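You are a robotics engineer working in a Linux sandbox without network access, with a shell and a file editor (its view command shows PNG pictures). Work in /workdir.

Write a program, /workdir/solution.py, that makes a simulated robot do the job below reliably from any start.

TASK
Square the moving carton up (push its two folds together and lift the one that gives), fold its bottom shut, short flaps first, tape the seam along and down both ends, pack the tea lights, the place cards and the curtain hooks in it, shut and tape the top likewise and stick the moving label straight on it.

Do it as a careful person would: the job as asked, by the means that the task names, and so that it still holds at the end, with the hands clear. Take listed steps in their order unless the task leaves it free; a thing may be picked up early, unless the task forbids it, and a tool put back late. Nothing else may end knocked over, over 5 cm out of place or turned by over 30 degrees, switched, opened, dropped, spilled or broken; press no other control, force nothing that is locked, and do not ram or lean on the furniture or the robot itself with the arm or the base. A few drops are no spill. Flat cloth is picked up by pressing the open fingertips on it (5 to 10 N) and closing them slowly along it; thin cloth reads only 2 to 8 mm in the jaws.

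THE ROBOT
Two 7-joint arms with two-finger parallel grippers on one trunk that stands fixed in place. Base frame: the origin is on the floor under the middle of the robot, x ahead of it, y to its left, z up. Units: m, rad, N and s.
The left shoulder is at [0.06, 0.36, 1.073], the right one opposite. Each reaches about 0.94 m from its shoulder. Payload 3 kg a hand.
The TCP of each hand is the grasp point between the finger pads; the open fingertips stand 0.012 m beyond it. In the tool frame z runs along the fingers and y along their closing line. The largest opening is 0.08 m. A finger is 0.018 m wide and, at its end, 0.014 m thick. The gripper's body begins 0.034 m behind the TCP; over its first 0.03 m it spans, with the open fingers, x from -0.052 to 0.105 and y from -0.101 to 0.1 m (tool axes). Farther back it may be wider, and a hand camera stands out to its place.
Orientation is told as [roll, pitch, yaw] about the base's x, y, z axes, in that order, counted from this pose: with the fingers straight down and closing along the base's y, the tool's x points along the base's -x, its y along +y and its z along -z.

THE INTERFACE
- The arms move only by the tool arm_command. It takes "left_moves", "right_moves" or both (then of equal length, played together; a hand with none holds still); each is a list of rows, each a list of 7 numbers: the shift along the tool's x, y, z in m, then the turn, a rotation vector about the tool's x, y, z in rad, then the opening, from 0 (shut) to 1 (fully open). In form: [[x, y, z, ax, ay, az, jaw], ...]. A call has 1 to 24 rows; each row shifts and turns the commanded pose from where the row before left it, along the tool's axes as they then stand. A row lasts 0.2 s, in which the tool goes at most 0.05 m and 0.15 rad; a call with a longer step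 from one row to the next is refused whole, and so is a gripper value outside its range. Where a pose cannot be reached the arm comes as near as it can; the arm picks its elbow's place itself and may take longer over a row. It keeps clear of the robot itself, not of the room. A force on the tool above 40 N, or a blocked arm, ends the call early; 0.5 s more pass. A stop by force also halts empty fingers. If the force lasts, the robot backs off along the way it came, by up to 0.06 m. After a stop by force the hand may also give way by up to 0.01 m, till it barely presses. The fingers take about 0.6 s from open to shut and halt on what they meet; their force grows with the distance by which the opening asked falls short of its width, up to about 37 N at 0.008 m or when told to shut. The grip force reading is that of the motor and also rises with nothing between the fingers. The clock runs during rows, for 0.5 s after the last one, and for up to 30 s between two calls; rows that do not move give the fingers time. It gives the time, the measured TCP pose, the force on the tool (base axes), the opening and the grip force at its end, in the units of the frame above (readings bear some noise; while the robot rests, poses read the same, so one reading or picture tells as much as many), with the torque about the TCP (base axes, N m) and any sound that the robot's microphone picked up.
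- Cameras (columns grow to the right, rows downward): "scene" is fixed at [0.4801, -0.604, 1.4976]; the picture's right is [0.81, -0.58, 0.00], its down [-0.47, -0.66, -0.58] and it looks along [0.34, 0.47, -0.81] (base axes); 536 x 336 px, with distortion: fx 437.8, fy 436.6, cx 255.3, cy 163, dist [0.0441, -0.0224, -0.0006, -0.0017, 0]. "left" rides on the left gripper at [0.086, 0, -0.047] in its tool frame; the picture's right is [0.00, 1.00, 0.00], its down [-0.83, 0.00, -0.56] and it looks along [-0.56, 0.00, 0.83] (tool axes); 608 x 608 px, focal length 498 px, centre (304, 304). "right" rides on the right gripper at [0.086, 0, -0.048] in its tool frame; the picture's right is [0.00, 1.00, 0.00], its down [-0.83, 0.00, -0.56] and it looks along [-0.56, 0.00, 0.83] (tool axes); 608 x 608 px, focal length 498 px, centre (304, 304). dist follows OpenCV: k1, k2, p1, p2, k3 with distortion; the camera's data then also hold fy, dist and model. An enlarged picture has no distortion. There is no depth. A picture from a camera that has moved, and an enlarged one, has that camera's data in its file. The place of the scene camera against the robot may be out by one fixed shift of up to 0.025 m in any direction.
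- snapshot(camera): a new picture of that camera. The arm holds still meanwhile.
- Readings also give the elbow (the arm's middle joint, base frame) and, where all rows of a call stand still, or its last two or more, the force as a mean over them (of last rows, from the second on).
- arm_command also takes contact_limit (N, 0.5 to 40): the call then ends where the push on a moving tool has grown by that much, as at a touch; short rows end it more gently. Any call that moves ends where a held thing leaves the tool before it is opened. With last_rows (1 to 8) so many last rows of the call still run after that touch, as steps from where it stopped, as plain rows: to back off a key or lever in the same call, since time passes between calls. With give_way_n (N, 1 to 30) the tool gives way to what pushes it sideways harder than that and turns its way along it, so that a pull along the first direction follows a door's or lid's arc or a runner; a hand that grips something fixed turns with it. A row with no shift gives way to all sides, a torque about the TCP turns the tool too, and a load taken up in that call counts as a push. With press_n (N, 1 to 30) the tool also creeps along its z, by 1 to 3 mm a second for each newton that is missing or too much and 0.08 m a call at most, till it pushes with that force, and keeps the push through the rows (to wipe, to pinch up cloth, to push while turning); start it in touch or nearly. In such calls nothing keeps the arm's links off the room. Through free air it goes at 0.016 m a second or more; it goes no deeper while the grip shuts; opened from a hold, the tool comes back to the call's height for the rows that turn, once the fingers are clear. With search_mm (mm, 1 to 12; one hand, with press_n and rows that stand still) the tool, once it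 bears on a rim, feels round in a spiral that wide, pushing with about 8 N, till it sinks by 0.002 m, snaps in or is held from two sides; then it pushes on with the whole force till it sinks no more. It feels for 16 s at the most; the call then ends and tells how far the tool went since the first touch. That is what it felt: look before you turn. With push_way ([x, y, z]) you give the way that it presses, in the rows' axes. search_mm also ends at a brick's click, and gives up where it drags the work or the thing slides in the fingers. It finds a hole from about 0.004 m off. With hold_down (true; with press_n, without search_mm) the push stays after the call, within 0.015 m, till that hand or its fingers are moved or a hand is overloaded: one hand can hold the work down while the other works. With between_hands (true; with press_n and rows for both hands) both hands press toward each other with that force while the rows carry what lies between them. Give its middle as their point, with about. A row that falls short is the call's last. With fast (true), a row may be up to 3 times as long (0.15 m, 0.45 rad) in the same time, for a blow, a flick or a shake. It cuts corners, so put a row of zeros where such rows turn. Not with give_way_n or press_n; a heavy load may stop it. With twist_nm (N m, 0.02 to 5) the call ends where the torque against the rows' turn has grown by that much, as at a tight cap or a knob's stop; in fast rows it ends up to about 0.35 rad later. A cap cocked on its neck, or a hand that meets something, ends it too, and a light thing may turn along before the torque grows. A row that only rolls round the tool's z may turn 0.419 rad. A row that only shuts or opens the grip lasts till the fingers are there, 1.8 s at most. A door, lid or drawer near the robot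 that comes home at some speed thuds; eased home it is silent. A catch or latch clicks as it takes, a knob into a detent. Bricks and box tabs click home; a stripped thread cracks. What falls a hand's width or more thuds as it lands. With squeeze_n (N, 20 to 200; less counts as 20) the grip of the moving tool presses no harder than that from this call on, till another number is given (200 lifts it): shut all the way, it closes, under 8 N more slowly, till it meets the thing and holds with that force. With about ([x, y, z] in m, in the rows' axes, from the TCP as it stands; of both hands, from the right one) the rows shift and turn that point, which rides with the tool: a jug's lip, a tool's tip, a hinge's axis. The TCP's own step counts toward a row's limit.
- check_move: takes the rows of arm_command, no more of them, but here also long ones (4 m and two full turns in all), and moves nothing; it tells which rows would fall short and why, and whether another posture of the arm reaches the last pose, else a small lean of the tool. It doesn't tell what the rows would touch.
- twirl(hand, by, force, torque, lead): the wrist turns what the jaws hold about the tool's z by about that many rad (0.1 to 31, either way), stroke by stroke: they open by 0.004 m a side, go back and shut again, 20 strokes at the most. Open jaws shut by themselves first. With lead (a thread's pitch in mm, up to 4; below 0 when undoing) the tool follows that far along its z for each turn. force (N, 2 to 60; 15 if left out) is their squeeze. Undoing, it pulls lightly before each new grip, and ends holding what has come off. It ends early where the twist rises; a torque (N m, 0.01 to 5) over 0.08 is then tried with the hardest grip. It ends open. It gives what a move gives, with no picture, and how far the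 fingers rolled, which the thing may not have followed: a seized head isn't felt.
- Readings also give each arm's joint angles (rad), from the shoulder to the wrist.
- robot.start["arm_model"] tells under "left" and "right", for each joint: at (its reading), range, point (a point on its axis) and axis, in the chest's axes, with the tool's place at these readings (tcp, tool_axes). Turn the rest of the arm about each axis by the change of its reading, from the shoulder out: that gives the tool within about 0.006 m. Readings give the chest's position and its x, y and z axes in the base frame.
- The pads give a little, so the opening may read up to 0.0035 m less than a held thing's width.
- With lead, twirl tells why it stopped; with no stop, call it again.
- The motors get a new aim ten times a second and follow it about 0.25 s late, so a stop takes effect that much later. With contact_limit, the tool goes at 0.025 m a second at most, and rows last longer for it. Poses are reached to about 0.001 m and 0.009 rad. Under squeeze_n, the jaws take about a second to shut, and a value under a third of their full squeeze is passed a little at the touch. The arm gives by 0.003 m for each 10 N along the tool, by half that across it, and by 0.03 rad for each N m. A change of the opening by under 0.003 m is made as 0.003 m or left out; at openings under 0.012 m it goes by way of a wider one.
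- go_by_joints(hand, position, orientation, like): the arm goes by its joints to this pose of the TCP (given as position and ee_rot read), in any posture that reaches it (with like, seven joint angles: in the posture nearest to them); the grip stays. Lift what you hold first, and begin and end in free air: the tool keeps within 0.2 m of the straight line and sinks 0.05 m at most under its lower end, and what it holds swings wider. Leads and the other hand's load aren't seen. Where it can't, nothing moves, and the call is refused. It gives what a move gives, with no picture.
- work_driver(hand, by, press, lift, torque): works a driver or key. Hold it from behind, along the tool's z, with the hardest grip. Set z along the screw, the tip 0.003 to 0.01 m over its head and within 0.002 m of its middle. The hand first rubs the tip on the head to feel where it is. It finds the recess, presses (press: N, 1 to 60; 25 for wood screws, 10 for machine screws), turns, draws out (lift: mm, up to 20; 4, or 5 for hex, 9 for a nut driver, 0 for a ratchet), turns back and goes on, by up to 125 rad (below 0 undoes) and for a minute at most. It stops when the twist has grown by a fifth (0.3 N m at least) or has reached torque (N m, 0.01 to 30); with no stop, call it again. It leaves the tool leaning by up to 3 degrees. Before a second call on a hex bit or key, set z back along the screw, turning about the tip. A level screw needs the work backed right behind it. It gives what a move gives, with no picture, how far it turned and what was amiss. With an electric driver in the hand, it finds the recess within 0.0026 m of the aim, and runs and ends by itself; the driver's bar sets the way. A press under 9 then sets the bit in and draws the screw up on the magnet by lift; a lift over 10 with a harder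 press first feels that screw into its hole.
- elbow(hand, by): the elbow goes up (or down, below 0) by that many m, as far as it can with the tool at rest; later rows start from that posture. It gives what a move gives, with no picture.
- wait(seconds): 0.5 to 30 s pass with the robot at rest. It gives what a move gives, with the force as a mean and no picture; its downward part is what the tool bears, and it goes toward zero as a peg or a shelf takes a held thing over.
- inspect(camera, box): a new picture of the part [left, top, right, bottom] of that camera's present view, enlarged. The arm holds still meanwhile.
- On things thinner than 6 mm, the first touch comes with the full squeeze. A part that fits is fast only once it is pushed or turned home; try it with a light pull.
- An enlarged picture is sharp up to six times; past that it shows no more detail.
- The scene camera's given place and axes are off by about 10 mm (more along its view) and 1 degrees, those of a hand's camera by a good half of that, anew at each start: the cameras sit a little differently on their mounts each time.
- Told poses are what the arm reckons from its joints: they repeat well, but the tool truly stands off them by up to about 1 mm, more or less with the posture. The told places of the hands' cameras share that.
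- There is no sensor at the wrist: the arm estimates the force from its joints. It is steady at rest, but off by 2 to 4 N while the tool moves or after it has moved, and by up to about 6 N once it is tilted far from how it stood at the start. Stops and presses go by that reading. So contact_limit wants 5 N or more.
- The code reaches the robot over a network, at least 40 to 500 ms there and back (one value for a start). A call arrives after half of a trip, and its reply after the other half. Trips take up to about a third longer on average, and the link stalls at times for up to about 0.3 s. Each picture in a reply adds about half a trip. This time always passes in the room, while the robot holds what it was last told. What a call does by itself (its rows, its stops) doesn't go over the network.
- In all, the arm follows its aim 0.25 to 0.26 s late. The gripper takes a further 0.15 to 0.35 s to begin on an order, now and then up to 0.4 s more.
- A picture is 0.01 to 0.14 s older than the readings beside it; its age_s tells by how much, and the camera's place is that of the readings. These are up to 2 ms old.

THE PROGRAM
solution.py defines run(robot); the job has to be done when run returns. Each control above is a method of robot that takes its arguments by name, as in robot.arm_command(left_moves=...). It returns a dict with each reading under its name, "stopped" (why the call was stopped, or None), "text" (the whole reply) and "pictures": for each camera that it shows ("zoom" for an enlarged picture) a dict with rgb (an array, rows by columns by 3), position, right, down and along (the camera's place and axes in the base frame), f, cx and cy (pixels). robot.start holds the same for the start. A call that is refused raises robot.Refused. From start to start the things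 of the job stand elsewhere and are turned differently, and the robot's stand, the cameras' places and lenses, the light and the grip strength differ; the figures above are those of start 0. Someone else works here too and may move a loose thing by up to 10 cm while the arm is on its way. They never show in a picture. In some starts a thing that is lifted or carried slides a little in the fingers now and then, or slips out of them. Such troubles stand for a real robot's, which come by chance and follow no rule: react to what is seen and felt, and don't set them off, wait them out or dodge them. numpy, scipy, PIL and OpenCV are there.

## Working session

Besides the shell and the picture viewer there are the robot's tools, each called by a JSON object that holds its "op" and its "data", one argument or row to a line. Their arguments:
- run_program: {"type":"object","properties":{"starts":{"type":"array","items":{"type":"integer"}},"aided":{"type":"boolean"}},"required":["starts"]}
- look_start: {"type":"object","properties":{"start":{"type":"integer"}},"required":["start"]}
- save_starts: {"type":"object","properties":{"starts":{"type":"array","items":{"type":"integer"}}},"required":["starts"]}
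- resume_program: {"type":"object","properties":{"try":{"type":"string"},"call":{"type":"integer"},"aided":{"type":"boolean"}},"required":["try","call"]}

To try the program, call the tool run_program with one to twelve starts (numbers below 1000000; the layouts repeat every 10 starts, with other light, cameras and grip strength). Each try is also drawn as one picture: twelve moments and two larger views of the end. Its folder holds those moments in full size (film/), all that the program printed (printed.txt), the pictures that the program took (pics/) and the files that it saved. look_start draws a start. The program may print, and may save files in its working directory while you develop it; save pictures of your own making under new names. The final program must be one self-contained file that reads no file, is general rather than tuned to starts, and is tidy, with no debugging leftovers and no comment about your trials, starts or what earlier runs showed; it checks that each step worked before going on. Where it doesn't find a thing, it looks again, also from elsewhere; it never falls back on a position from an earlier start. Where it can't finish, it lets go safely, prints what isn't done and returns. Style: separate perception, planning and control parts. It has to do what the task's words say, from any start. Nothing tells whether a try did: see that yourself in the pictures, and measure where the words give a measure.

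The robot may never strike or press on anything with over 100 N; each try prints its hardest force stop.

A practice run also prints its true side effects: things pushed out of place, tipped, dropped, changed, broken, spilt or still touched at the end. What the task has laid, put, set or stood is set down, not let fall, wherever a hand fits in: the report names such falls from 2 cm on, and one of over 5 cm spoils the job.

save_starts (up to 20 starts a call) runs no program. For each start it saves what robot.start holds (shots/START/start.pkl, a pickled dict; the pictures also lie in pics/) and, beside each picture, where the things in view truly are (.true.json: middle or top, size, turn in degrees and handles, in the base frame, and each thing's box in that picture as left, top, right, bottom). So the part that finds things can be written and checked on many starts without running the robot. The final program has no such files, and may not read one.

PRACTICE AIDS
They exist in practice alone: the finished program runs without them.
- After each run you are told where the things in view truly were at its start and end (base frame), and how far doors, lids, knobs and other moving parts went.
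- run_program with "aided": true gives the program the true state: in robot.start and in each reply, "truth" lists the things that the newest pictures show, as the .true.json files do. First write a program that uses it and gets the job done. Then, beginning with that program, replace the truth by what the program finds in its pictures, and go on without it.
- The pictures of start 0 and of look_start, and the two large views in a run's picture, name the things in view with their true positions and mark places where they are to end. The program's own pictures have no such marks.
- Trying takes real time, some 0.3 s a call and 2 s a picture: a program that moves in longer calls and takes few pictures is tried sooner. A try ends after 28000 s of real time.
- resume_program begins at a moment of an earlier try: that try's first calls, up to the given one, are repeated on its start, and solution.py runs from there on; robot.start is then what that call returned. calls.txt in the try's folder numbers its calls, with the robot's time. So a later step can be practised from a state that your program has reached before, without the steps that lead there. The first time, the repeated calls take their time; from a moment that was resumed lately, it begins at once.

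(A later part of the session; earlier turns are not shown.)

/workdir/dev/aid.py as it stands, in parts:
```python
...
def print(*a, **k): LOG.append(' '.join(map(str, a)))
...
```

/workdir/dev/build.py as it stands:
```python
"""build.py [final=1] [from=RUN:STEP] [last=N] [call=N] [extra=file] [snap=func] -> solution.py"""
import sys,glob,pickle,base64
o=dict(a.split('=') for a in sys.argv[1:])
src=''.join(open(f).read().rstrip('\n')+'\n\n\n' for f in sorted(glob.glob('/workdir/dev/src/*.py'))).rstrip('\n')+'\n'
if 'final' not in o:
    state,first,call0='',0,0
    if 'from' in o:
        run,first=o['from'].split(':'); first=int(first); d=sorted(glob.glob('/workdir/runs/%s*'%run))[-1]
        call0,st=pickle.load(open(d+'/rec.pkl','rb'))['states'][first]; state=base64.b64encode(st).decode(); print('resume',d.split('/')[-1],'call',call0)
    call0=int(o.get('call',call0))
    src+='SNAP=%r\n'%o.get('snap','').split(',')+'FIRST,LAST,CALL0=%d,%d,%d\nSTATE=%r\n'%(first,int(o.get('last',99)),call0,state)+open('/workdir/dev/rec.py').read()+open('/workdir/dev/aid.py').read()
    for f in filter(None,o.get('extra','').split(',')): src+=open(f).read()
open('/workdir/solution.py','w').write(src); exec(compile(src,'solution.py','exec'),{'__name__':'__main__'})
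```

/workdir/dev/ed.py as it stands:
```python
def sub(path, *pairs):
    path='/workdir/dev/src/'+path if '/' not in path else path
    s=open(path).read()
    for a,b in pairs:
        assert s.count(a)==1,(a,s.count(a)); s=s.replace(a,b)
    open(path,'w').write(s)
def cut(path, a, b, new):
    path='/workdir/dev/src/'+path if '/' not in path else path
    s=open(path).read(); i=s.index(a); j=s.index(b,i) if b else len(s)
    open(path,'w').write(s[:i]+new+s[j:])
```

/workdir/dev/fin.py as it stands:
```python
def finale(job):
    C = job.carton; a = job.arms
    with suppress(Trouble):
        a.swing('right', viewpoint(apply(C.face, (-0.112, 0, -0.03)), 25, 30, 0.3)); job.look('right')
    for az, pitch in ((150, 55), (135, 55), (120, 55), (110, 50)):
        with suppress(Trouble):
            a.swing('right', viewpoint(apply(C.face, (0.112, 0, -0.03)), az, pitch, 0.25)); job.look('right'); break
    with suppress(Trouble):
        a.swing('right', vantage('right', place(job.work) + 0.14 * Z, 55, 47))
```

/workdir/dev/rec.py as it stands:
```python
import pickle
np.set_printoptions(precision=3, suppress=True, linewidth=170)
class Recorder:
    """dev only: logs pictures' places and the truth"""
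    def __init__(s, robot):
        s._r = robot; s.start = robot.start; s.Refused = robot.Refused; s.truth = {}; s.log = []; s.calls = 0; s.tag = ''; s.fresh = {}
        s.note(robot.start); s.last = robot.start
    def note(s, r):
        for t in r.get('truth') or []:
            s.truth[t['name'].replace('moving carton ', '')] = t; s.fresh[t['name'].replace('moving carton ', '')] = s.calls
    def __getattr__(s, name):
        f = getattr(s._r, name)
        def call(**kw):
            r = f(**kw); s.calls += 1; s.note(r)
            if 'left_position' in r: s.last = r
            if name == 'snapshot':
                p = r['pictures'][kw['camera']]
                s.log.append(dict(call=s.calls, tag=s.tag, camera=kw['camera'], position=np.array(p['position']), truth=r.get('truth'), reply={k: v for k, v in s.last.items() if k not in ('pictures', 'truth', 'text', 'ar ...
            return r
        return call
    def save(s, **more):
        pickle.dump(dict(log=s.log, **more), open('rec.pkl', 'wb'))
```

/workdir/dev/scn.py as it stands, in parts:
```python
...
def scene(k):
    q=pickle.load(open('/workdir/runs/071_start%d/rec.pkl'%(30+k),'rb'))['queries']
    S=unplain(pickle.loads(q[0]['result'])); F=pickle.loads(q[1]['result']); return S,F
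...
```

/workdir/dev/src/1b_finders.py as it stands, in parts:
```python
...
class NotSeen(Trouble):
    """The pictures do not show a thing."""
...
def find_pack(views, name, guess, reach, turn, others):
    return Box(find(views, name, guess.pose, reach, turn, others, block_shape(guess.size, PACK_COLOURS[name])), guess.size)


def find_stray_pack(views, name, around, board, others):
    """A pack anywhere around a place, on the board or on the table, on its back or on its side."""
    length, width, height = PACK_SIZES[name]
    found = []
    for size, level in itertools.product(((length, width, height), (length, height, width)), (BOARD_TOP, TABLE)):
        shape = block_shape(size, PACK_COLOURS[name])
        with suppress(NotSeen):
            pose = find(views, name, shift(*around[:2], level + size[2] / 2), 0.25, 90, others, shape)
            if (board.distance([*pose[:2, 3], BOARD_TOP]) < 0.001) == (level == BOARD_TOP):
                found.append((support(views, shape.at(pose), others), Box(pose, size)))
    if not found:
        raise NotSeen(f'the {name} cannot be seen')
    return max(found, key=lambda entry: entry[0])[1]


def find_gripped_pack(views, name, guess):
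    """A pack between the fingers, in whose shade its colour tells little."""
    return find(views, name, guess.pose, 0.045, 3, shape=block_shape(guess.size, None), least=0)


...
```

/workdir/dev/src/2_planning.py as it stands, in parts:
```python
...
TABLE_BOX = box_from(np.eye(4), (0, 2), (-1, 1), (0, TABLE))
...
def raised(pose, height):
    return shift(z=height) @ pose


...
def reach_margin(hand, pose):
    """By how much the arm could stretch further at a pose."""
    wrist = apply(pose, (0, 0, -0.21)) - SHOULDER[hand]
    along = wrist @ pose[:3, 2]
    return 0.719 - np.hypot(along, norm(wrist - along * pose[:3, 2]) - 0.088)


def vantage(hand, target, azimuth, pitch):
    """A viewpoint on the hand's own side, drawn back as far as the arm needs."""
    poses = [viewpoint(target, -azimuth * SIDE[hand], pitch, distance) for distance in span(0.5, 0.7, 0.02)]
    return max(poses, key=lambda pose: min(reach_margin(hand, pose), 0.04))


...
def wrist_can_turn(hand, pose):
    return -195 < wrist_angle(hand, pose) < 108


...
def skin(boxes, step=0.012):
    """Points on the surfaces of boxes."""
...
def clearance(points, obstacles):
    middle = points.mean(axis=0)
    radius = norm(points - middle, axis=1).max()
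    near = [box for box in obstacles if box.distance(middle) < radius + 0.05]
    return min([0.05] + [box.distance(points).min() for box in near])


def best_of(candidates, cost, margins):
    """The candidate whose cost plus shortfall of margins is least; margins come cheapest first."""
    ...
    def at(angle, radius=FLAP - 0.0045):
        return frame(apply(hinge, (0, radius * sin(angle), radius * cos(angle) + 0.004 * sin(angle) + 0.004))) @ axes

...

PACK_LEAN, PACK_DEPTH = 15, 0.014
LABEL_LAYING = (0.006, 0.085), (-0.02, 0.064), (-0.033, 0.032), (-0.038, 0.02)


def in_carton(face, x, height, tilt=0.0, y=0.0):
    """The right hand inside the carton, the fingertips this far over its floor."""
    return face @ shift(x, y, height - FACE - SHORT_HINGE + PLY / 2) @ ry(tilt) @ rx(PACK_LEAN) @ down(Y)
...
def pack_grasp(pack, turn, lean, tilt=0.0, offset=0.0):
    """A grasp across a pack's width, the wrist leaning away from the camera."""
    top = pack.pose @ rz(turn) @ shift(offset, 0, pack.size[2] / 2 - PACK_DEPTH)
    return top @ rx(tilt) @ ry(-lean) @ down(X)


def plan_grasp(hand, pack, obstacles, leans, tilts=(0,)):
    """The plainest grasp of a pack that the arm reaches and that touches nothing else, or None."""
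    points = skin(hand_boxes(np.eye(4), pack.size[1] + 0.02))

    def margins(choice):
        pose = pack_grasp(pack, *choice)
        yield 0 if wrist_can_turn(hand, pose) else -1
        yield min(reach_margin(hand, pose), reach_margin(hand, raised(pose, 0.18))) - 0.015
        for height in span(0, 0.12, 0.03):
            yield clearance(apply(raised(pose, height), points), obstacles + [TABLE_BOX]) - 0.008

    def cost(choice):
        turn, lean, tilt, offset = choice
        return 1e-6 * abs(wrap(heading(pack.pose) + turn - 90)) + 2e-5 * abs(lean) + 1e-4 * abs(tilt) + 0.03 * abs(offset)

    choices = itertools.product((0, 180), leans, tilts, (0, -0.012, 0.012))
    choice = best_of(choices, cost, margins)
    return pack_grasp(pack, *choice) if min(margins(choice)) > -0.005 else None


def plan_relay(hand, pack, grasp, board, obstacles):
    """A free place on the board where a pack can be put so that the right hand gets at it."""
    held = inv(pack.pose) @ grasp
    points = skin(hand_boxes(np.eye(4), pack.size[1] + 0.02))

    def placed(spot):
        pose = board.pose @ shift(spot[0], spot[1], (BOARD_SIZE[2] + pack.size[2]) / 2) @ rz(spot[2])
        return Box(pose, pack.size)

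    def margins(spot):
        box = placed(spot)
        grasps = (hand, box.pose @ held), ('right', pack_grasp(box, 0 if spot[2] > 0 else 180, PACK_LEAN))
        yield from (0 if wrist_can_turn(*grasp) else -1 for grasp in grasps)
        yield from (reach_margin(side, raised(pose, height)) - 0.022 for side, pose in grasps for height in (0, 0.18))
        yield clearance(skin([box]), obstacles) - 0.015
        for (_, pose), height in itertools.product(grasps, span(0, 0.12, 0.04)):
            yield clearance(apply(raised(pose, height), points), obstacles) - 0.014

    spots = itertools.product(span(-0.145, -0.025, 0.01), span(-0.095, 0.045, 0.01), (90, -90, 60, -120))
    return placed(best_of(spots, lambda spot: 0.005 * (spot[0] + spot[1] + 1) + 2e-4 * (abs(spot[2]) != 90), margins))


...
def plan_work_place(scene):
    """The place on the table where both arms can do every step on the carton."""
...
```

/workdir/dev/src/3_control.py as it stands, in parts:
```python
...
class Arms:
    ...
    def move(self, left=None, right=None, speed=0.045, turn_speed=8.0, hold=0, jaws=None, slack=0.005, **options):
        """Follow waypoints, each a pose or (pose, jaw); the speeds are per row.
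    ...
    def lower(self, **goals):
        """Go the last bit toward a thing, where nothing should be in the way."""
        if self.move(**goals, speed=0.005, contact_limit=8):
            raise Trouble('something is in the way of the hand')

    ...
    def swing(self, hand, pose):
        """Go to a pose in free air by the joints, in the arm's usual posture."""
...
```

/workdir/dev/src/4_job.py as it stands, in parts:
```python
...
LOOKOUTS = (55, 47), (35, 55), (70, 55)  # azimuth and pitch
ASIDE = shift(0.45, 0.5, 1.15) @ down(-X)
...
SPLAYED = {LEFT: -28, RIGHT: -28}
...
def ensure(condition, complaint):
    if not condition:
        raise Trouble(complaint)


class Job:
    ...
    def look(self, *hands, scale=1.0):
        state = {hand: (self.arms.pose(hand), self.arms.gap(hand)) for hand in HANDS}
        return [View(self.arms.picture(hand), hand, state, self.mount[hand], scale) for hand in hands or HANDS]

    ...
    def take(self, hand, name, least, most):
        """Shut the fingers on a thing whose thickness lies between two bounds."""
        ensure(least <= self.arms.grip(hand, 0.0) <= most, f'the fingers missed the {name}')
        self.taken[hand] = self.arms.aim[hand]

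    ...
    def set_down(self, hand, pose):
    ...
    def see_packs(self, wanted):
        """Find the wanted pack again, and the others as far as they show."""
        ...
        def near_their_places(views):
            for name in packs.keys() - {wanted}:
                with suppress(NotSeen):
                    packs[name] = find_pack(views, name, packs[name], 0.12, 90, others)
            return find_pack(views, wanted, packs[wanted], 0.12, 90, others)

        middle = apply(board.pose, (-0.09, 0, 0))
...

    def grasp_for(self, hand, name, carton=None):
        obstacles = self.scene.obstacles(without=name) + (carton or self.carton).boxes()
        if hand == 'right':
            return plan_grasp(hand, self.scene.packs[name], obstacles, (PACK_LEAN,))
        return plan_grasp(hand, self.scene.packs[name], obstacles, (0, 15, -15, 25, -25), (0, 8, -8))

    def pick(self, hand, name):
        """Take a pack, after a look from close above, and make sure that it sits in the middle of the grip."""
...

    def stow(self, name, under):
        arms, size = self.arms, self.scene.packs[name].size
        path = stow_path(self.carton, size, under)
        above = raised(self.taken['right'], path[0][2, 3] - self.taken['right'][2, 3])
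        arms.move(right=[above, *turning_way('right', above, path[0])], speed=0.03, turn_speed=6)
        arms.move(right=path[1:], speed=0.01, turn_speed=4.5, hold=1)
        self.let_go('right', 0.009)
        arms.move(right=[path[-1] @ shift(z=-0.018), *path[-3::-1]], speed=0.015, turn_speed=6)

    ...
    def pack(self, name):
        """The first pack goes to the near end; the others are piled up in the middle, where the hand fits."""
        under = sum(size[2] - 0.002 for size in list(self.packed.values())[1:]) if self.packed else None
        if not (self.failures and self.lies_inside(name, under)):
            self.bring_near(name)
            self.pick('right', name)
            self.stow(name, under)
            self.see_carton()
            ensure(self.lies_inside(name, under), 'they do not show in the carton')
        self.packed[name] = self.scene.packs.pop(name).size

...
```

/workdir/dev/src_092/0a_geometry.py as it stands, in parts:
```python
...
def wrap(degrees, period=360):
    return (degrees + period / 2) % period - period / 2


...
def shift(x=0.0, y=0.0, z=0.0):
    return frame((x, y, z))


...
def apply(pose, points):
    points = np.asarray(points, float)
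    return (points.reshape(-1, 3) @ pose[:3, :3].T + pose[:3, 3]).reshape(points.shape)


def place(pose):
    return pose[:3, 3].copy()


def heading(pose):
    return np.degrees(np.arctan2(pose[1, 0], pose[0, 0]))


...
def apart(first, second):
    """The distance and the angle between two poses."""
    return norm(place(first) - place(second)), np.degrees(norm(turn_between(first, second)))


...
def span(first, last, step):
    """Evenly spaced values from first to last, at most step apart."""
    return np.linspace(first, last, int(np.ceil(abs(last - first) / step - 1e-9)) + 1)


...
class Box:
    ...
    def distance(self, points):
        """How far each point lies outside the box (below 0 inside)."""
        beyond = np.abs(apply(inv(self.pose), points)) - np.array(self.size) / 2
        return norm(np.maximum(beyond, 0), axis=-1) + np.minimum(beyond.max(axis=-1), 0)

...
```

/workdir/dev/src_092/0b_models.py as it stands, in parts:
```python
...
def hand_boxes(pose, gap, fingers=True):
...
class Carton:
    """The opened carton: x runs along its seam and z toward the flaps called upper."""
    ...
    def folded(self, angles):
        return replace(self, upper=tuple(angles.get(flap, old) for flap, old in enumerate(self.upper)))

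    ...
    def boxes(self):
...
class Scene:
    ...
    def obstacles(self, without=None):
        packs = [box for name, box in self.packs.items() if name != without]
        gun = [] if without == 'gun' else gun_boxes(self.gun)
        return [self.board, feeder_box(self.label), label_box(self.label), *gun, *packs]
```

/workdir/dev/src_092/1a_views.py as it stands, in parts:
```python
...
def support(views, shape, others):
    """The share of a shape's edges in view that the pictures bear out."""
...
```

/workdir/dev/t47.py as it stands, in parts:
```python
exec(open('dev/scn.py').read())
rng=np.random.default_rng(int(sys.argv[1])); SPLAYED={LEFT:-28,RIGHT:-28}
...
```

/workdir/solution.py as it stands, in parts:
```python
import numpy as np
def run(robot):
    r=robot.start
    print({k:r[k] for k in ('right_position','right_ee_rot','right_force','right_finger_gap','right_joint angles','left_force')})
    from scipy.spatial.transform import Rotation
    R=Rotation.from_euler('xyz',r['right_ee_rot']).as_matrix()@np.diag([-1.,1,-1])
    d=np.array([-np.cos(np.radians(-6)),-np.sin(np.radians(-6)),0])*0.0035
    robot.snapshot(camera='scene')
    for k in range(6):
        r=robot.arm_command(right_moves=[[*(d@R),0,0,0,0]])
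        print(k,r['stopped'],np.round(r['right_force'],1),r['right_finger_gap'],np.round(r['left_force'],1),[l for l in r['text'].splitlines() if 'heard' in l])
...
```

```bash
cd /workdir && export OMP_NUM_THREADS=1 OPENBLAS_NUM_THREADS=1 && cat > dev/t48.py <<'E'
exec(open('dev/scn.py').read())
rng=np.random.default_rng(int(sys.argv[1])); SPLAYED={LEFT:-28,RIGHT:-28}
cases=[]
for k in map(int,sys.argv[2:]):
    S,F=scene(k); S.table_edge=0.605 if k==4 else 0.556; W=plan_work_place(S); C=Carton(W@shift(z=CLOSED)).folded(SPLAYED)
    for i,name in enumerate(PACK_SIZES):
        S2=replace(S,packs={n:S.packs[n] for n in list(PACK_SIZES)[i:]}); p=S2.packs[name]; obs=S2.obstacles(without=name); starts=[p]
        if plan_grasp('right',p,obs+C.boxes(),(PACK_LEAN,)) is None:
            g=plan_grasp('left',p,obs+(Carton(C.pose) if i==0 else C).boxes(),(0,15,-15,25,-25),(0,8,-8))
            starts.append(plan_relay('left',p,g,S.board,obs[1:]+C.boxes()))
        for j,start in enumerate(starts):
          for trial in range(5):
            for _ in range(300):
                d=rng.uniform(0.04,0.1); a=rng.uniform(0,360); b=Box(shift(d*cos(a),d*sin(a))@start.pose,start.size)
                if clearance(skin([b]),obs[1:]+C.boxes())>0.008 and abs(apply(inv(S.board.pose),place(b.pose))[:2]/(0.16,0.12)).max()<1: break
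            else: continue
            CC=Carton(C.pose) if i==0 and j==0 and len(starts)>1 else C
            cases.append((k,name,[(x.pose,x.size) for x in [b]+obs+CC.boxes()]))
pickle.dump(cases,open('dev/packcases%s.pkl'%sys.argv[1],'wb')); print(len(cases))
E
(python3 dev/t48.py 1 0 2 4 6 8 & python3 dev/t48.py 2 1 3 5 7 9 ; wait)
cat > dev/t49.py <<'E'
exec(open('dev/scn.py').read())
cases=pickle.load(open('dev/packcases%s.pkl'%sys.argv[1],'rb')); out=[]
for n,(k,name,bs) in enumerate(cases):
    p,*obs=[Box(*b) for b in bs]
    if plan_grasp('right',p,obs,(PACK_LEAN,)) is not None: continue
    if any(plan_grasp(h,p,obs,(0,15,-15,25,-25),(0,8,-8)) is not None for h in HANDS): continue
    out.append((k,name,bs)); print(k,name,np.round(place(p.pose)[:2],2),round(heading(p.pose)),'gap to things %.3f carton %.3f'%(clearance(skin([p]),obs[1:-12]),clearance(skin([p]),obs[-12:])),flush=True)
pickle.dump(out,open('dev/hard%s.pkl'%sys.argv[1],'wb'))
E
(python3 dev/t49.py 1 > /tmp/a.txt 2>&1 & python3 dev/t49.py 2 > /tmp/b.txt 2>&1; wait); cat /tmp/a.txt /tmp/b.txt
```

```text
110
110
0 curtain hooks [0.74 0.11] -84 gap to things 0.050 carton 0.050
0 curtain hooks [0.74 0.14] -84 gap to things 0.050 carton 0.050
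0 curtain hooks [0.78 0.12] -84 gap to things 0.012 carton 0.050
2 tea lights [0.73 0.  ] -8 gap to things 0.015 carton 0.050
2 tea lights [ 0.62 -0.06] -8 gap to things 0.050 carton 0.050
2 tea lights [ 0.72 -0.07] -8 gap to things 0.050 carton 0.050
2 curtain hooks [0.76 0.07] -85 gap to things 0.027 carton 0.050
2 curtain hooks [0.73 0.01] -85 gap to things 0.050 carton 0.050
4 tea lights [ 0.67 -0.11] -3 gap to things 0.050 carton 0.050
4 curtain hooks [ 0.77 -0.02] -80 gap to things 0.050 carton 0.050
4 curtain hooks [0.81 0.  ] -80 gap to things 0.025 carton 0.050
4 curtain hooks [ 0.76 -0.02] -85 gap to things 0.050 carton 0.050
6 curtain hooks [0.78 0.16] -82 gap to things 0.015 carton 0.050
8 tea lights [0.69 0.05] -7 gap to things 0.017 carton 0.050
8 place cards [0.63 0.1 ] -93 gap to things 0.013 carton 0.050
8 place cards [0.64 0.1 ] -93 gap to things 0.010 carton 0.050
8 curtain hooks [0.74 0.09] -84 gap to things 0.026 carton 0.050
1 place cards [0.67 0.14] -92 gap to things 0.013 carton 0.050
1 curtain hooks [0.75 0.14] -83 gap to things 0.050 carton 0.050
3 tea lights [0.75 0.11] -12 gap to things 0.016 carton 0.050
3 curtain hooks [0.75 0.14] -89 gap to things 0.050 carton 0.050
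5 curtain hooks [0.77 0.21] -82 gap to things 0.037 carton 0.050
7 tea lights [ 0.64 -0.07] -4 gap to things 0.050 carton 0.050
7 tea lights [ 0.7  -0.06] -4 gap to things 0.050 carton 0.050
7 tea lights [0.73 0.01] -4 gap to things 0.012 carton 0.050
7 curtain hooks [0.76 0.02] -81 gap to things 0.035 carton 0.050
9 curtain hooks [0.75 0.16] -82 gap to things 0.033 carton 0.050
9 curtain hooks [0.74 0.13] -82 gap to things 0.047 carton 0.050
9 curtain hooks [0.76 0.16] -82 gap to things 0.025 carton 0.050
```

```bash
cd /workdir && export OMP_NUM_THREADS=1 OPENBLAS_NUM_THREADS=1 && cat > dev/t50.py <<'E'
exec(open('dev/scn.py').read())
cases=pickle.load(open('dev/hard%s.pkl'%sys.argv[1],'rb'))
for k,name,bs in cases:
    pack,*obs=[Box(*b) for b in bs]; points = skin(hand_boxes(np.eye(4), pack.size[1] + 0.02)); res=[]
    for hand in HANDS:
        def margins(choice):
            pose = pack_grasp(pack, *choice)
            yield 0 if wrist_can_turn(hand, pose) else -1
            yield min(reach_margin(hand, pose), reach_margin(hand, raised(pose, 0.18))) - 0.015
            for height in span(0, 0.12, 0.03):
                yield clearance(apply(raised(pose, height), points), obs + [TABLE_BOX]) - 0.008
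        def cost(c): return 2e-5*abs(c[1])+1e-4*abs(c[2])+0.03*abs(c[3])
        c=best_of(itertools.product((0,180),(0,15,-15,25,-25,35,-35),(0,8,-8,15,-15,22,-22),(0,-0.012,0.012,-0.022,0.022)),cost,margins)
        res.append('%s %s m %.0f'%(hand[0],c,min(margins(c))*1000))
    print(k,name[:5],np.round(place(pack.pose)[:2],2),*res,flush=True)
E
time (python3 dev/t50.py 1 > /tmp/a.txt 2>&1 & python3 dev/t50.py 2 > /tmp/b.txt 2>&1; wait); cat /tmp/a.txt /tmp/b.txt
```

```text
0 curta [0.74 0.11] l (180, 0, -15, 0.022) m -1 r (0, 0, 15, 0) m -1
0 curta [0.74 0.14] l (180, 0, -15, 0.022) m -0 r (0, 0, 15, 0.022) m -1
0 curta [0.78 0.12] l (0, 15, 22, -0.022) m -13 r (0, -15, 22, -0.022) m -16
2 tea l [0.73 0.  ] l (0, 15, 0, 0.022) m 0 r (180, -15, 0, -0.022) m 0
2 tea l [ 0.62 -0.06] l (0, 35, -22, -0.022) m -3 r (180, -35, 22, 0.022) m -3
2 tea l [ 0.72 -0.07] l (0, 0, -15, -0.022) m 0 r (180, 0, 15, 0.022) m 0
2 curta [0.76 0.07] l (180, -35, -8, 0.022) m 0 r (0, 0, 22, -0.022) m -5
2 curta [0.73 0.01] l (180, 0, -15, 0) m -0 r (0, 0, 15, 0) m -0
4 tea l [ 0.67 -0.11] l (0, 0, -22, -0.022) m -5 r (180, 0, 22, 0.022) m -5
4 curta [ 0.77 -0.02] l (180, 0, -15, 0) m -0 r (0, 0, 15, 0) m -0
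4 curta [0.81 0.  ] l (180, -15, -15, 0.022) m -7 r (0, 0, 15, -0.012) m -8
4 curta [ 0.76 -0.02] l (180, 0, -15, 0) m -0 r (0, 0, 15, 0) m -0
6 curta [0.78 0.16] l (0, 25, 22, -0.022) m -9 r (0, -25, 22, 0.022) m -18
8 tea l [0.69 0.05] l (0, 0, 22, 0) m 0 r (180, 0, -22, 0) m 0
8 place [0.63 0.1 ] l (180, 0, 0, -0.022) m -0 r (0, 0, 0, 0.022) m -0
8 place [0.64 0.1 ] l (180, 0, 0, -0.022) m 0 r (0, 0, 0, 0.022) m 0
8 curta [0.74 0.09] l (180, 0, -15, 0.022) m -8 r (0, 0, 15, -0.022) m -8
1 place [0.67 0.14] l (180, 15, 0, -0.022) m 0 r (0, -15, 0, 0.022) m 0
1 curta [0.75 0.14] l (180, 0, -15, 0.022) m -0 r (0, 0, 22, 0.012) m -5
3 tea l [0.75 0.11] l (0, 15, 0, 0.022) m 0 r (180, -25, -8, -0.022) m 0
3 curta [0.75 0.14] l (0, 0, 15, -0.022) m -1 r (0, 0, 22, 0.022) m -5
5 curta [0.77 0.21] l (0, 35, 8, -0.022) m -1 r (0, -35, 22, 0.022) m -26
7 tea l [ 0.64 -0.07] l (0, -25, -22, 0.012) m -6 r (180, 15, 22, -0.022) m -6
7 tea l [ 0.7  -0.06] l (0, 0, -15, 0.022) m -4 r (180, 0, 15, -0.022) m -4
7 tea l [0.73 0.01] l (0, 15, 22, 0.022) m 0 r (180, 0, -22, 0) m 0
7 curta [0.76 0.02] l (180, 0, -15, 0) m -5 r (0, 0, 15, 0) m -5
9 curta [0.75 0.16] l (0, 35, 8, -0.022) m 0 r (180, 25, -22, 0.022) m -9
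9 curta [0.74 0.13] l (180, 0, -15, 0.012) m -2 r (0, 0, 15, 0.012) m -3
9 curta [0.76 0.16] l (0, 25, 15, -0.022) m -4 r (0, -15, 22, 0.012) m -8
real	0m10.319s
user	0m18.846s
sys	0m0.088s
```

```bash
cd /workdir && export OMP_NUM_THREADS=1 OPENBLAS_NUM_THREADS=1 && python3 - <<'E'
exec(open('dev/ed.py').read())
cut('2_planning.py','def plan_grasp(','def plan_relay(','''def plan_grasp(choices, pack, obstacles, room=0.003):
    """The hand and the pose for the plainest grasp of a pack that is within reach and has room, or None."""
    points = skin(hand_boxes(np.eye(4), pack.size[1] + 0.02))

    def margins(choice):
        hand, pose = choice[0], pack_grasp(pack, *choice[1:])
        yield 0 if wrist_can_turn(hand, pose) else -1
        yield min(reach_margin(hand, pose), reach_margin(hand, raised(pose, 0.18))) - 0.015
        for height in span(0, 0.12, 0.03):
            yield clearance(apply(raised(pose, height), points), obstacles + [TABLE_BOX]) - 0.008

    def cost(choice):
        hand, turn, lean, tilt, offset = choice
        return (1e-3 * (hand == 'right') + 1e-6 * abs(wrap(heading(pack.pose) + turn - 90))
                + 2e-5 * abs(lean) + 1e-5 * tilt ** 2 + 0.03 * abs(offset))

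    best = best_of(itertools.product(*choices), cost, margins)
    return (best[0], pack_grasp(pack, *best[1:])) if min(margins(best)) + 0.008 > room else None


''')
sub('2_planning.py',("""PACK_LEAN, PACK_DEPTH = 15, 0.014
""","""PACK_LEAN, PACK_DEPTH = 15, 0.014

# The hands, turns, leans, tilts and offsets to choose from for a grasp.
STOWING_GRASPS = ['right'], (0, 180), [PACK_LEAN], [0], (0, -0.012, 0.012)
ALL_GRASPS = HANDS, (0, 180), (-35, -25, -15, 0, 15, 25, 35), span(-21, 21, 7), span(-0.022, 0.022, 0.011)
"""))
cut('4_job.py','    def grasp_for(','    def stow(','''    def pick(self, name, hand, pose):
        """Take a pack, after a look from close above, and make sure that it sits in the grip as planned."""
        arms, seen = self.arms, self.scene.packs[name]
        if hand == 'right':
            arms.swing('left', ASIDE)
        else:
            arms.swing('right', vantage('right', place(self.work) + 0.14 * Z, *LOOKOUTS[0]))
        arms.swing(hand, raised(pose, 0.22))
        arms.move(**{hand: raised(pose, 0.085)}, jaws={hand: 1.0}, hold=1)
        pack = self.scene.packs[name] = find_pack(self.look(hand, scale=0.4), name, seen, 0.06, 45, ())
        ensure(apart(pack.pose, seen.pose)[0] < 0.012, f'the {name} have been moved')
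        pose, width = pack.pose @ inv(seen.pose) @ pose, pack.size[1]
        arms.move(**{hand: (raised(pose, 0.04), (width + 0.02) / OPENING)}, speed=0.015)
        arms.lower(**{hand: pose})
        self.take(hand, name, width - 0.004, width + 0.003 + 0.02 * abs(pose[2, 1]))
        held = find_gripped_pack(self.look(hand, scale=0.25), name, pack)
        ensure(abs(apply(inv(pack.pose), place(held))[0]) < 0.012, f'the {name} are off the middle of the grip')

    def bring_near(self, name):
        """See to it that the right hand can take a pack from beside the spread flaps, and tell that grasp."""
        for relays_left in (2, 1, 0):
            self.see_packs(name)
            others, flaps = self.scene.obstacles(without=name), self.carton.folded(SPLAYED).boxes()
            grasp = plan_grasp(STOWING_GRASPS, self.scene.packs[name], others + flaps)
            if grasp:
                return grasp
            grasp = plan_grasp(ALL_GRASPS, self.scene.packs[name], others + self.carton.boxes(), 0.003 - 0.002 * self.failures)
            ensure(grasp and relays_left, f'the hands cannot get at the {name}')
            self.pick(name, *grasp)
            hand, pack = grasp[0], self.scene.packs[name]
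            goal = plan_relay(hand, pack, self.taken[hand], self.scene.board, others[1:] + flaps)
            self.arms.move(**{hand: raised(self.taken[hand], 0.11)}, speed=0.025)
            self.set_down(hand, goal.pose @ inv(pack.pose) @ self.taken[hand])
            self.scene.packs[name] = goal

''')
sub('4_job.py',("""            self.bring_near(name)
            self.pick('right', name)
""","""            self.pick(name, *self.bring_near(name))
"""),("""            return find_pack(views, wanted, packs[wanted], 0.12, 90, others)
""","""            return require_footing(find_pack(views, wanted, packs[wanted], 0.12, 90, others), board)
"""))
sub('1b_finders.py',("""def find_stray_pack(""","""def require_footing(pack, board):
    \"\"\"Make sure that a pack was found at the height of what lies under it.\"\"\"
    level = BOARD_TOP if board.distance([*pack.pose[:2, 3], BOARD_TOP]) < 0.001 else TABLE
    if abs(pack.pose[2, 3] - pack.size[2] / 2 - level) > 0.001:
        raise NotSeen('a pack does not lie where it seems to')
    return pack


def find_stray_pack("""),("""            if (board.distance([*pose[:2, 3], BOARD_TOP]) < 0.001) == (level == BOARD_TOP):
                found.append((support(views, shape.at(pose), others), Box(pose, size)))
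""","""            found.append((support(views, shape.at(pose), others), require_footing(Box(pose, size), board)))
"""))
E
cat > dev/tilt.py <<'E'
_pg = plan_grasp; COUNT = [0]
def plan_grasp(choices, pack, obstacles, room=0.003):
    if choices is STOWING_GRASPS:
        COUNT[0] += 1
        return None if COUNT[0] % 2 else _pg(choices, pack, obstacles, room)
    r = _pg((HANDS, (0, 180), (-25, -15, 0, 15, 25), (-21, 21), (-0.022, 0.022)), pack, obstacles, room) or _pg(choices, pack, obstacles, room)
    print('   grasp', r[0], np.round(r[1][:3, 2], 2), np.round(r[1][2, 1], 2)); return r
E
python3 dev/build.py from=092_start53:12 last=15 extra=dev/tilt.py
```

```text
resume 092_start53 call 222
```

{"op": "resume_program", "data": {
  "try": "092_start53",
  "call": 222,
  "aided": true
}}

```text
start 53: the program ran to its end; ended at 863 s after 149 calls; force stops 0; side effects: none; picture: runs/095_start53/film.png
truly, at the start (base frame, m): moving carton middle [0.714, -0.177, 0.742], turned -83.0 degrees; tea lights middle [0.664, 0.078, 0.77], turned -12.0 degrees; moving carton inside top [0.67, -0.183, 0.823], turned -83.0 degrees; place cards middle [0.652, 0.199, 0.764], turned -98.0 degrees; curtain hooks middle [0.736, 0.189, 0.766], turned -89.0 degrees; moving label middle [0.863, 0.13, 0.824], turned -94.0 degrees; black felt board middle [0.784, 0.145, 0.744], turned -94.0 degrees; moving carton left bottom flap middle [0.624, -0.158, 0.748], turned to 0.0 degrees (shut 90.0, open 0.0); moving carton front bottom flap middle [0.624, -0.188, 0.742], turned to 0.0 degrees (shut 90.0, open 0.0); moving carton back bottom flap middle [0.642, -0.347, 0.751], turned to 0.0 degrees (shut 90.0, open 0.0); moving carton left wall middle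 [0.711, -0.147, 0.748], turned to 2.0 degrees (shut 90.0, open 0.0); moving carton right bottom flap middle [0.65, -0.376, 0.745], turned to -0.0 degrees (shut 90.0, open 0.0); label feeder middle [0.889, 0.128, 0.786], turned -94.0 degrees; moving carton back wall middle [0.733, -0.336, 0.751], turned to 178.0 degrees (shut 90.0, open 0.0); moving carton right wall middle [0.737, -0.366, 0.745], turned to 2.0 degrees (shut 90.0, open 0.0); moving carton left top flap middle [0.798, -0.137, 0.748], turned to 0.0 degrees (shut 90.0, open 0.0)
truly, at the end (base frame, m): moving carton middle [0.671, -0.14, 0.792], turned -5.0 degrees; tea lights middle [0.594, -0.219, 0.768], turned -97.0 degrees; place cards middle [0.668, -0.226, 0.759], turned -95.0 degrees; curtain hooks middle [0.668, -0.224, 0.791], turned -95.0 degrees; moving label middle [0.863, 0.13, 0.824], turned -94.0 degrees; moving carton back top flap middle [0.656, -0.322, 0.879], turned to -28.0 degrees (shut 90.0, open 0.0); moving carton front top flap middle [0.672, -0.121, 0.879], turned to -27.9 degrees (shut 90.0, open 0.0); moving carton left top flap middle [0.552, -0.212, 0.88], turned to 0.1 degrees (shut 90.0, open 0.0)
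truly, parts that move: moving carton left bottom flap turns from 90 (shut) to 0 (open) degrees: 0 at the start, 0 to 97.3 on the way, 89.7 at the end; moving carton front bottom flap turns from 90 (shut) to 0 (open) degrees: 0 at the start, 0 to 90.3 on the way, 90 at the end; moving carton back bottom flap turns from 90 (shut) to 0 (open) degrees: 0 at the start, -5.9 to 90.3 on the way, 90 at the end; moving carton left wall turns from 90 (shut) to 0 (open) degrees: 2 at the start, 2 to 135 on the way, 89.9 at the end; moving carton right bottom flap turns from 90 (shut) to 0 (open) degrees: -0 at the start, -0 to 97.2 on the way, 89.8 at the end; moving carton back wall turns from 90 (shut) to 0 (open) degrees: 178 at the start, 45 to 178 on the way, 90.1 at the end; moving carton right wall turns from 90 (shut) to 0 (open) degrees: 2 at the start, 2 to 135 on the way, 89.9 at the end; moving carton left top flap turns from 90 (shut) to 0 (open) degrees: 0 at the start, 0 to 0.1 on the way, 0.1 at the end
OK | Could not pack the curtain hooks: the fingers missed the curtain hooks
```

```bash
cd /workdir && cut -c1-170 runs/095_start53/log.txt
```

```text
== 12 pack the tea lights (call 222, 578 s)
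  curtain hooks p0 r0.12 s0.76 moved (0 -0 -0.1) err (2 0 -0.0)
  place cards p0 r0.12 s0.80 moved (0 -0 -0.1) err (1 1 0.0)
  tea lights p0 r0.12 s0.73 moved (0 -0 -0.1) err (1 1 -0.1)
   grasp left [ 0.08  0.35 -0.93] 0.36
  tea lights p1 r0.06 s0.73 moved (1 -1 0.3) err (1 1 0.1)
   #230 take:1550  gap 0.0462 
  tea lights p2 r0.04 s0.70 moved (0 -0 -0.1) err (2 -0 0.1)
  curtain hooks p3 r0.12 s0.75 moved (-0 -0 -0.6) err (1 -0 -0.6)
  place cards p3 r0.12 s0.80 moved (-0 -0 -0.0) err (1 1 0.0)
  tea lights p3 r0.12 s0.73 moved (-0 2 0.3) err (1 1 0.4)
  tea lights p4 r0.06 s0.73 moved (-1 -0 -0.3) err (-1 1 0.2)
   #245 take:1550  gap 0.0419 
  tea lights p5 r0.04 s0.61 moved (-1 -0 0.3) err (-0 1 0.5)
  carton p6,7 s0.76 (0.665 -0.221 0.793|-5) moved (3 -1 0.3) c90 [ -1   0 -28 -29] err (1 1 0.2) c+0 [0, '', 0, 0] tilt 90
  tea lights p8,9 r0.07 s0.78 moved (-2 -4 -0.1) err (0 1 0.0)
== 13 pack the place cards (call 257, 649 s)
  curtain hooks p10 r0.12 s0.76 moved (0 0 0.5) err (1 -0 -0.1)
  place cards p10 r0.12 s0.80 moved (0 0 -0.0) err (1 1 -0.0)
   grasp left [ 0.12 -0.02 -0.99] 0.12
  place cards p11 r0.06 s0.79 moved (0 -1 0.0) err (1 -0 0.0)
   #265 take:1550  gap 0.0527 
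  place cards p12 r0.04 s0.66 moved (2 -0 0.2) err (2 -1 0.3)
   #269 set_down:1562  TOUCH 
  curtain hooks p13 r0.12 s0.77 moved (-0 0 0.3) err (1 0 0.2)
  place cards p13 r0.12 s0.80 moved (1 1 -0.0) err (0 1 0.0)
  place cards p14 r0.06 s0.79 moved (-1 -0 0.0) err (-1 1 0.1)
   #280 take:1550  gap 0.0517 
  place cards p15 r0.04 s0.67 moved (-1 -0 -0.2) err (-1 1 -0.1)
  carton p16,17 s0.71 (0.665 -0.221 0.793|-5) moved (-0 0 -0.0) c90 [ -1   0 -28 -29] err (1 1 0.1) c+0 [0, '', 0, 0] tilt 90
  place cards p18,19 r0.07 s0.72 moved (2 -2 -0.0) err (-1 3 0.1)
== 14 pack the curtain hooks (call 292, 719 s)
  curtain hooks p20 r0.12 s0.77 moved (-0 0 -0.0) err (1 0 0.2)
   grasp left [ 0.36  0.01 -0.93] 0.36
  curtain hooks p21 r0.06 s0.76 moved (0 -1 -0.1) err (2 -1 0.1)
   #300 take:1550  gap 0.0490 
  curtain hooks p22 r0.04 s0.71 moved (1 -0 0.1) err (1 -1 0.2)
   #304 set_down:1562  TOUCH 
  curtain hooks p23 r0.12 s0.77 moved (-1 1 0.3) err (1 1 -0.6)
  curtain hooks p24 r0.06 s0.75 moved (-2 -0 -0.0) err (-0 1 -0.6)
   #315 take:1550  gap 0.0000 
   !! #315 the fingers missed the curtain hooks ['take:1550', 'pick:1884', 'pack:1927'] [-0.3 -0.5 -0.   2.3 -0.   1.3 -0.3] [ 1.2  1.  -0.8  1.6  1.2  0.9  1.6]
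Could not pack the curtain hooks: the fingers missed the curtain hooks
  carton p25,26 s0.72 (0.665 -0.221 0.793|-5) moved (0 -0 -0.0) c90 [ -1   0 -28 -28] err (1 1 0.1) c+0 [-1, '', 0, 0] tilt 90
  curtain hooks p27,28 r0.07 s0.60 NOTSEEN err (0 -355 -1.9)
  curtain hooks p29,30 r0.07 s0.45 NOTSEEN err (0 -355 -1.9)
  curtain hooks p31,32 r0.07 s0.52 NOTSEEN err (0 -355 -1.9)
  curtain hooks p33 r0.12 s0.77 moved (34 72 0.5) err (1 0 -0.1)
   grasp left [ 0.36 -0.02 -0.93] 0.36
  curtain hooks p34 r0.06 s0.76 moved (0 -1 -0.2) err (1 -1 -0.3)
   #344 take:1550  gap 0.0490 
  curtain hooks p35 r0.04 s0.71 moved (0 -1 0.3) err (1 -1 0.1)
   #348 set_down:1562  TOUCH 
  curtain hooks p36 r0.12 s0.77 moved (-1 1 -0.1) err (1 1 0.0)
  curtain hooks p37 r0.06 s0.75 moved (-1 -0 0.1) err (-0 0 0.1)
   #359 take:1550  gap 0.0446 
  curtain hooks p38 r0.04 s0.64 moved (-1 -0 -0.0) err (-1 0 0.1)
  carton p39,40 s0.74 (0.665 -0.221 0.793|-5) moved (-0 0 0.0) c90 [ -1   0 -28 -28] err (1 1 0.1) c+0 [0, '', 0, 0] tilt 90
  curtain hooks p41,42 r0.07 s0.81 moved (3 -2 -0.3) err (-0 1 -0.2)
```

```bash
cd /workdir && python3 dev/build.py extra=dev/fin.py && rm -rf dev/src_096 && cp -r dev/src dev/src_096
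```

```text
(no output)
```

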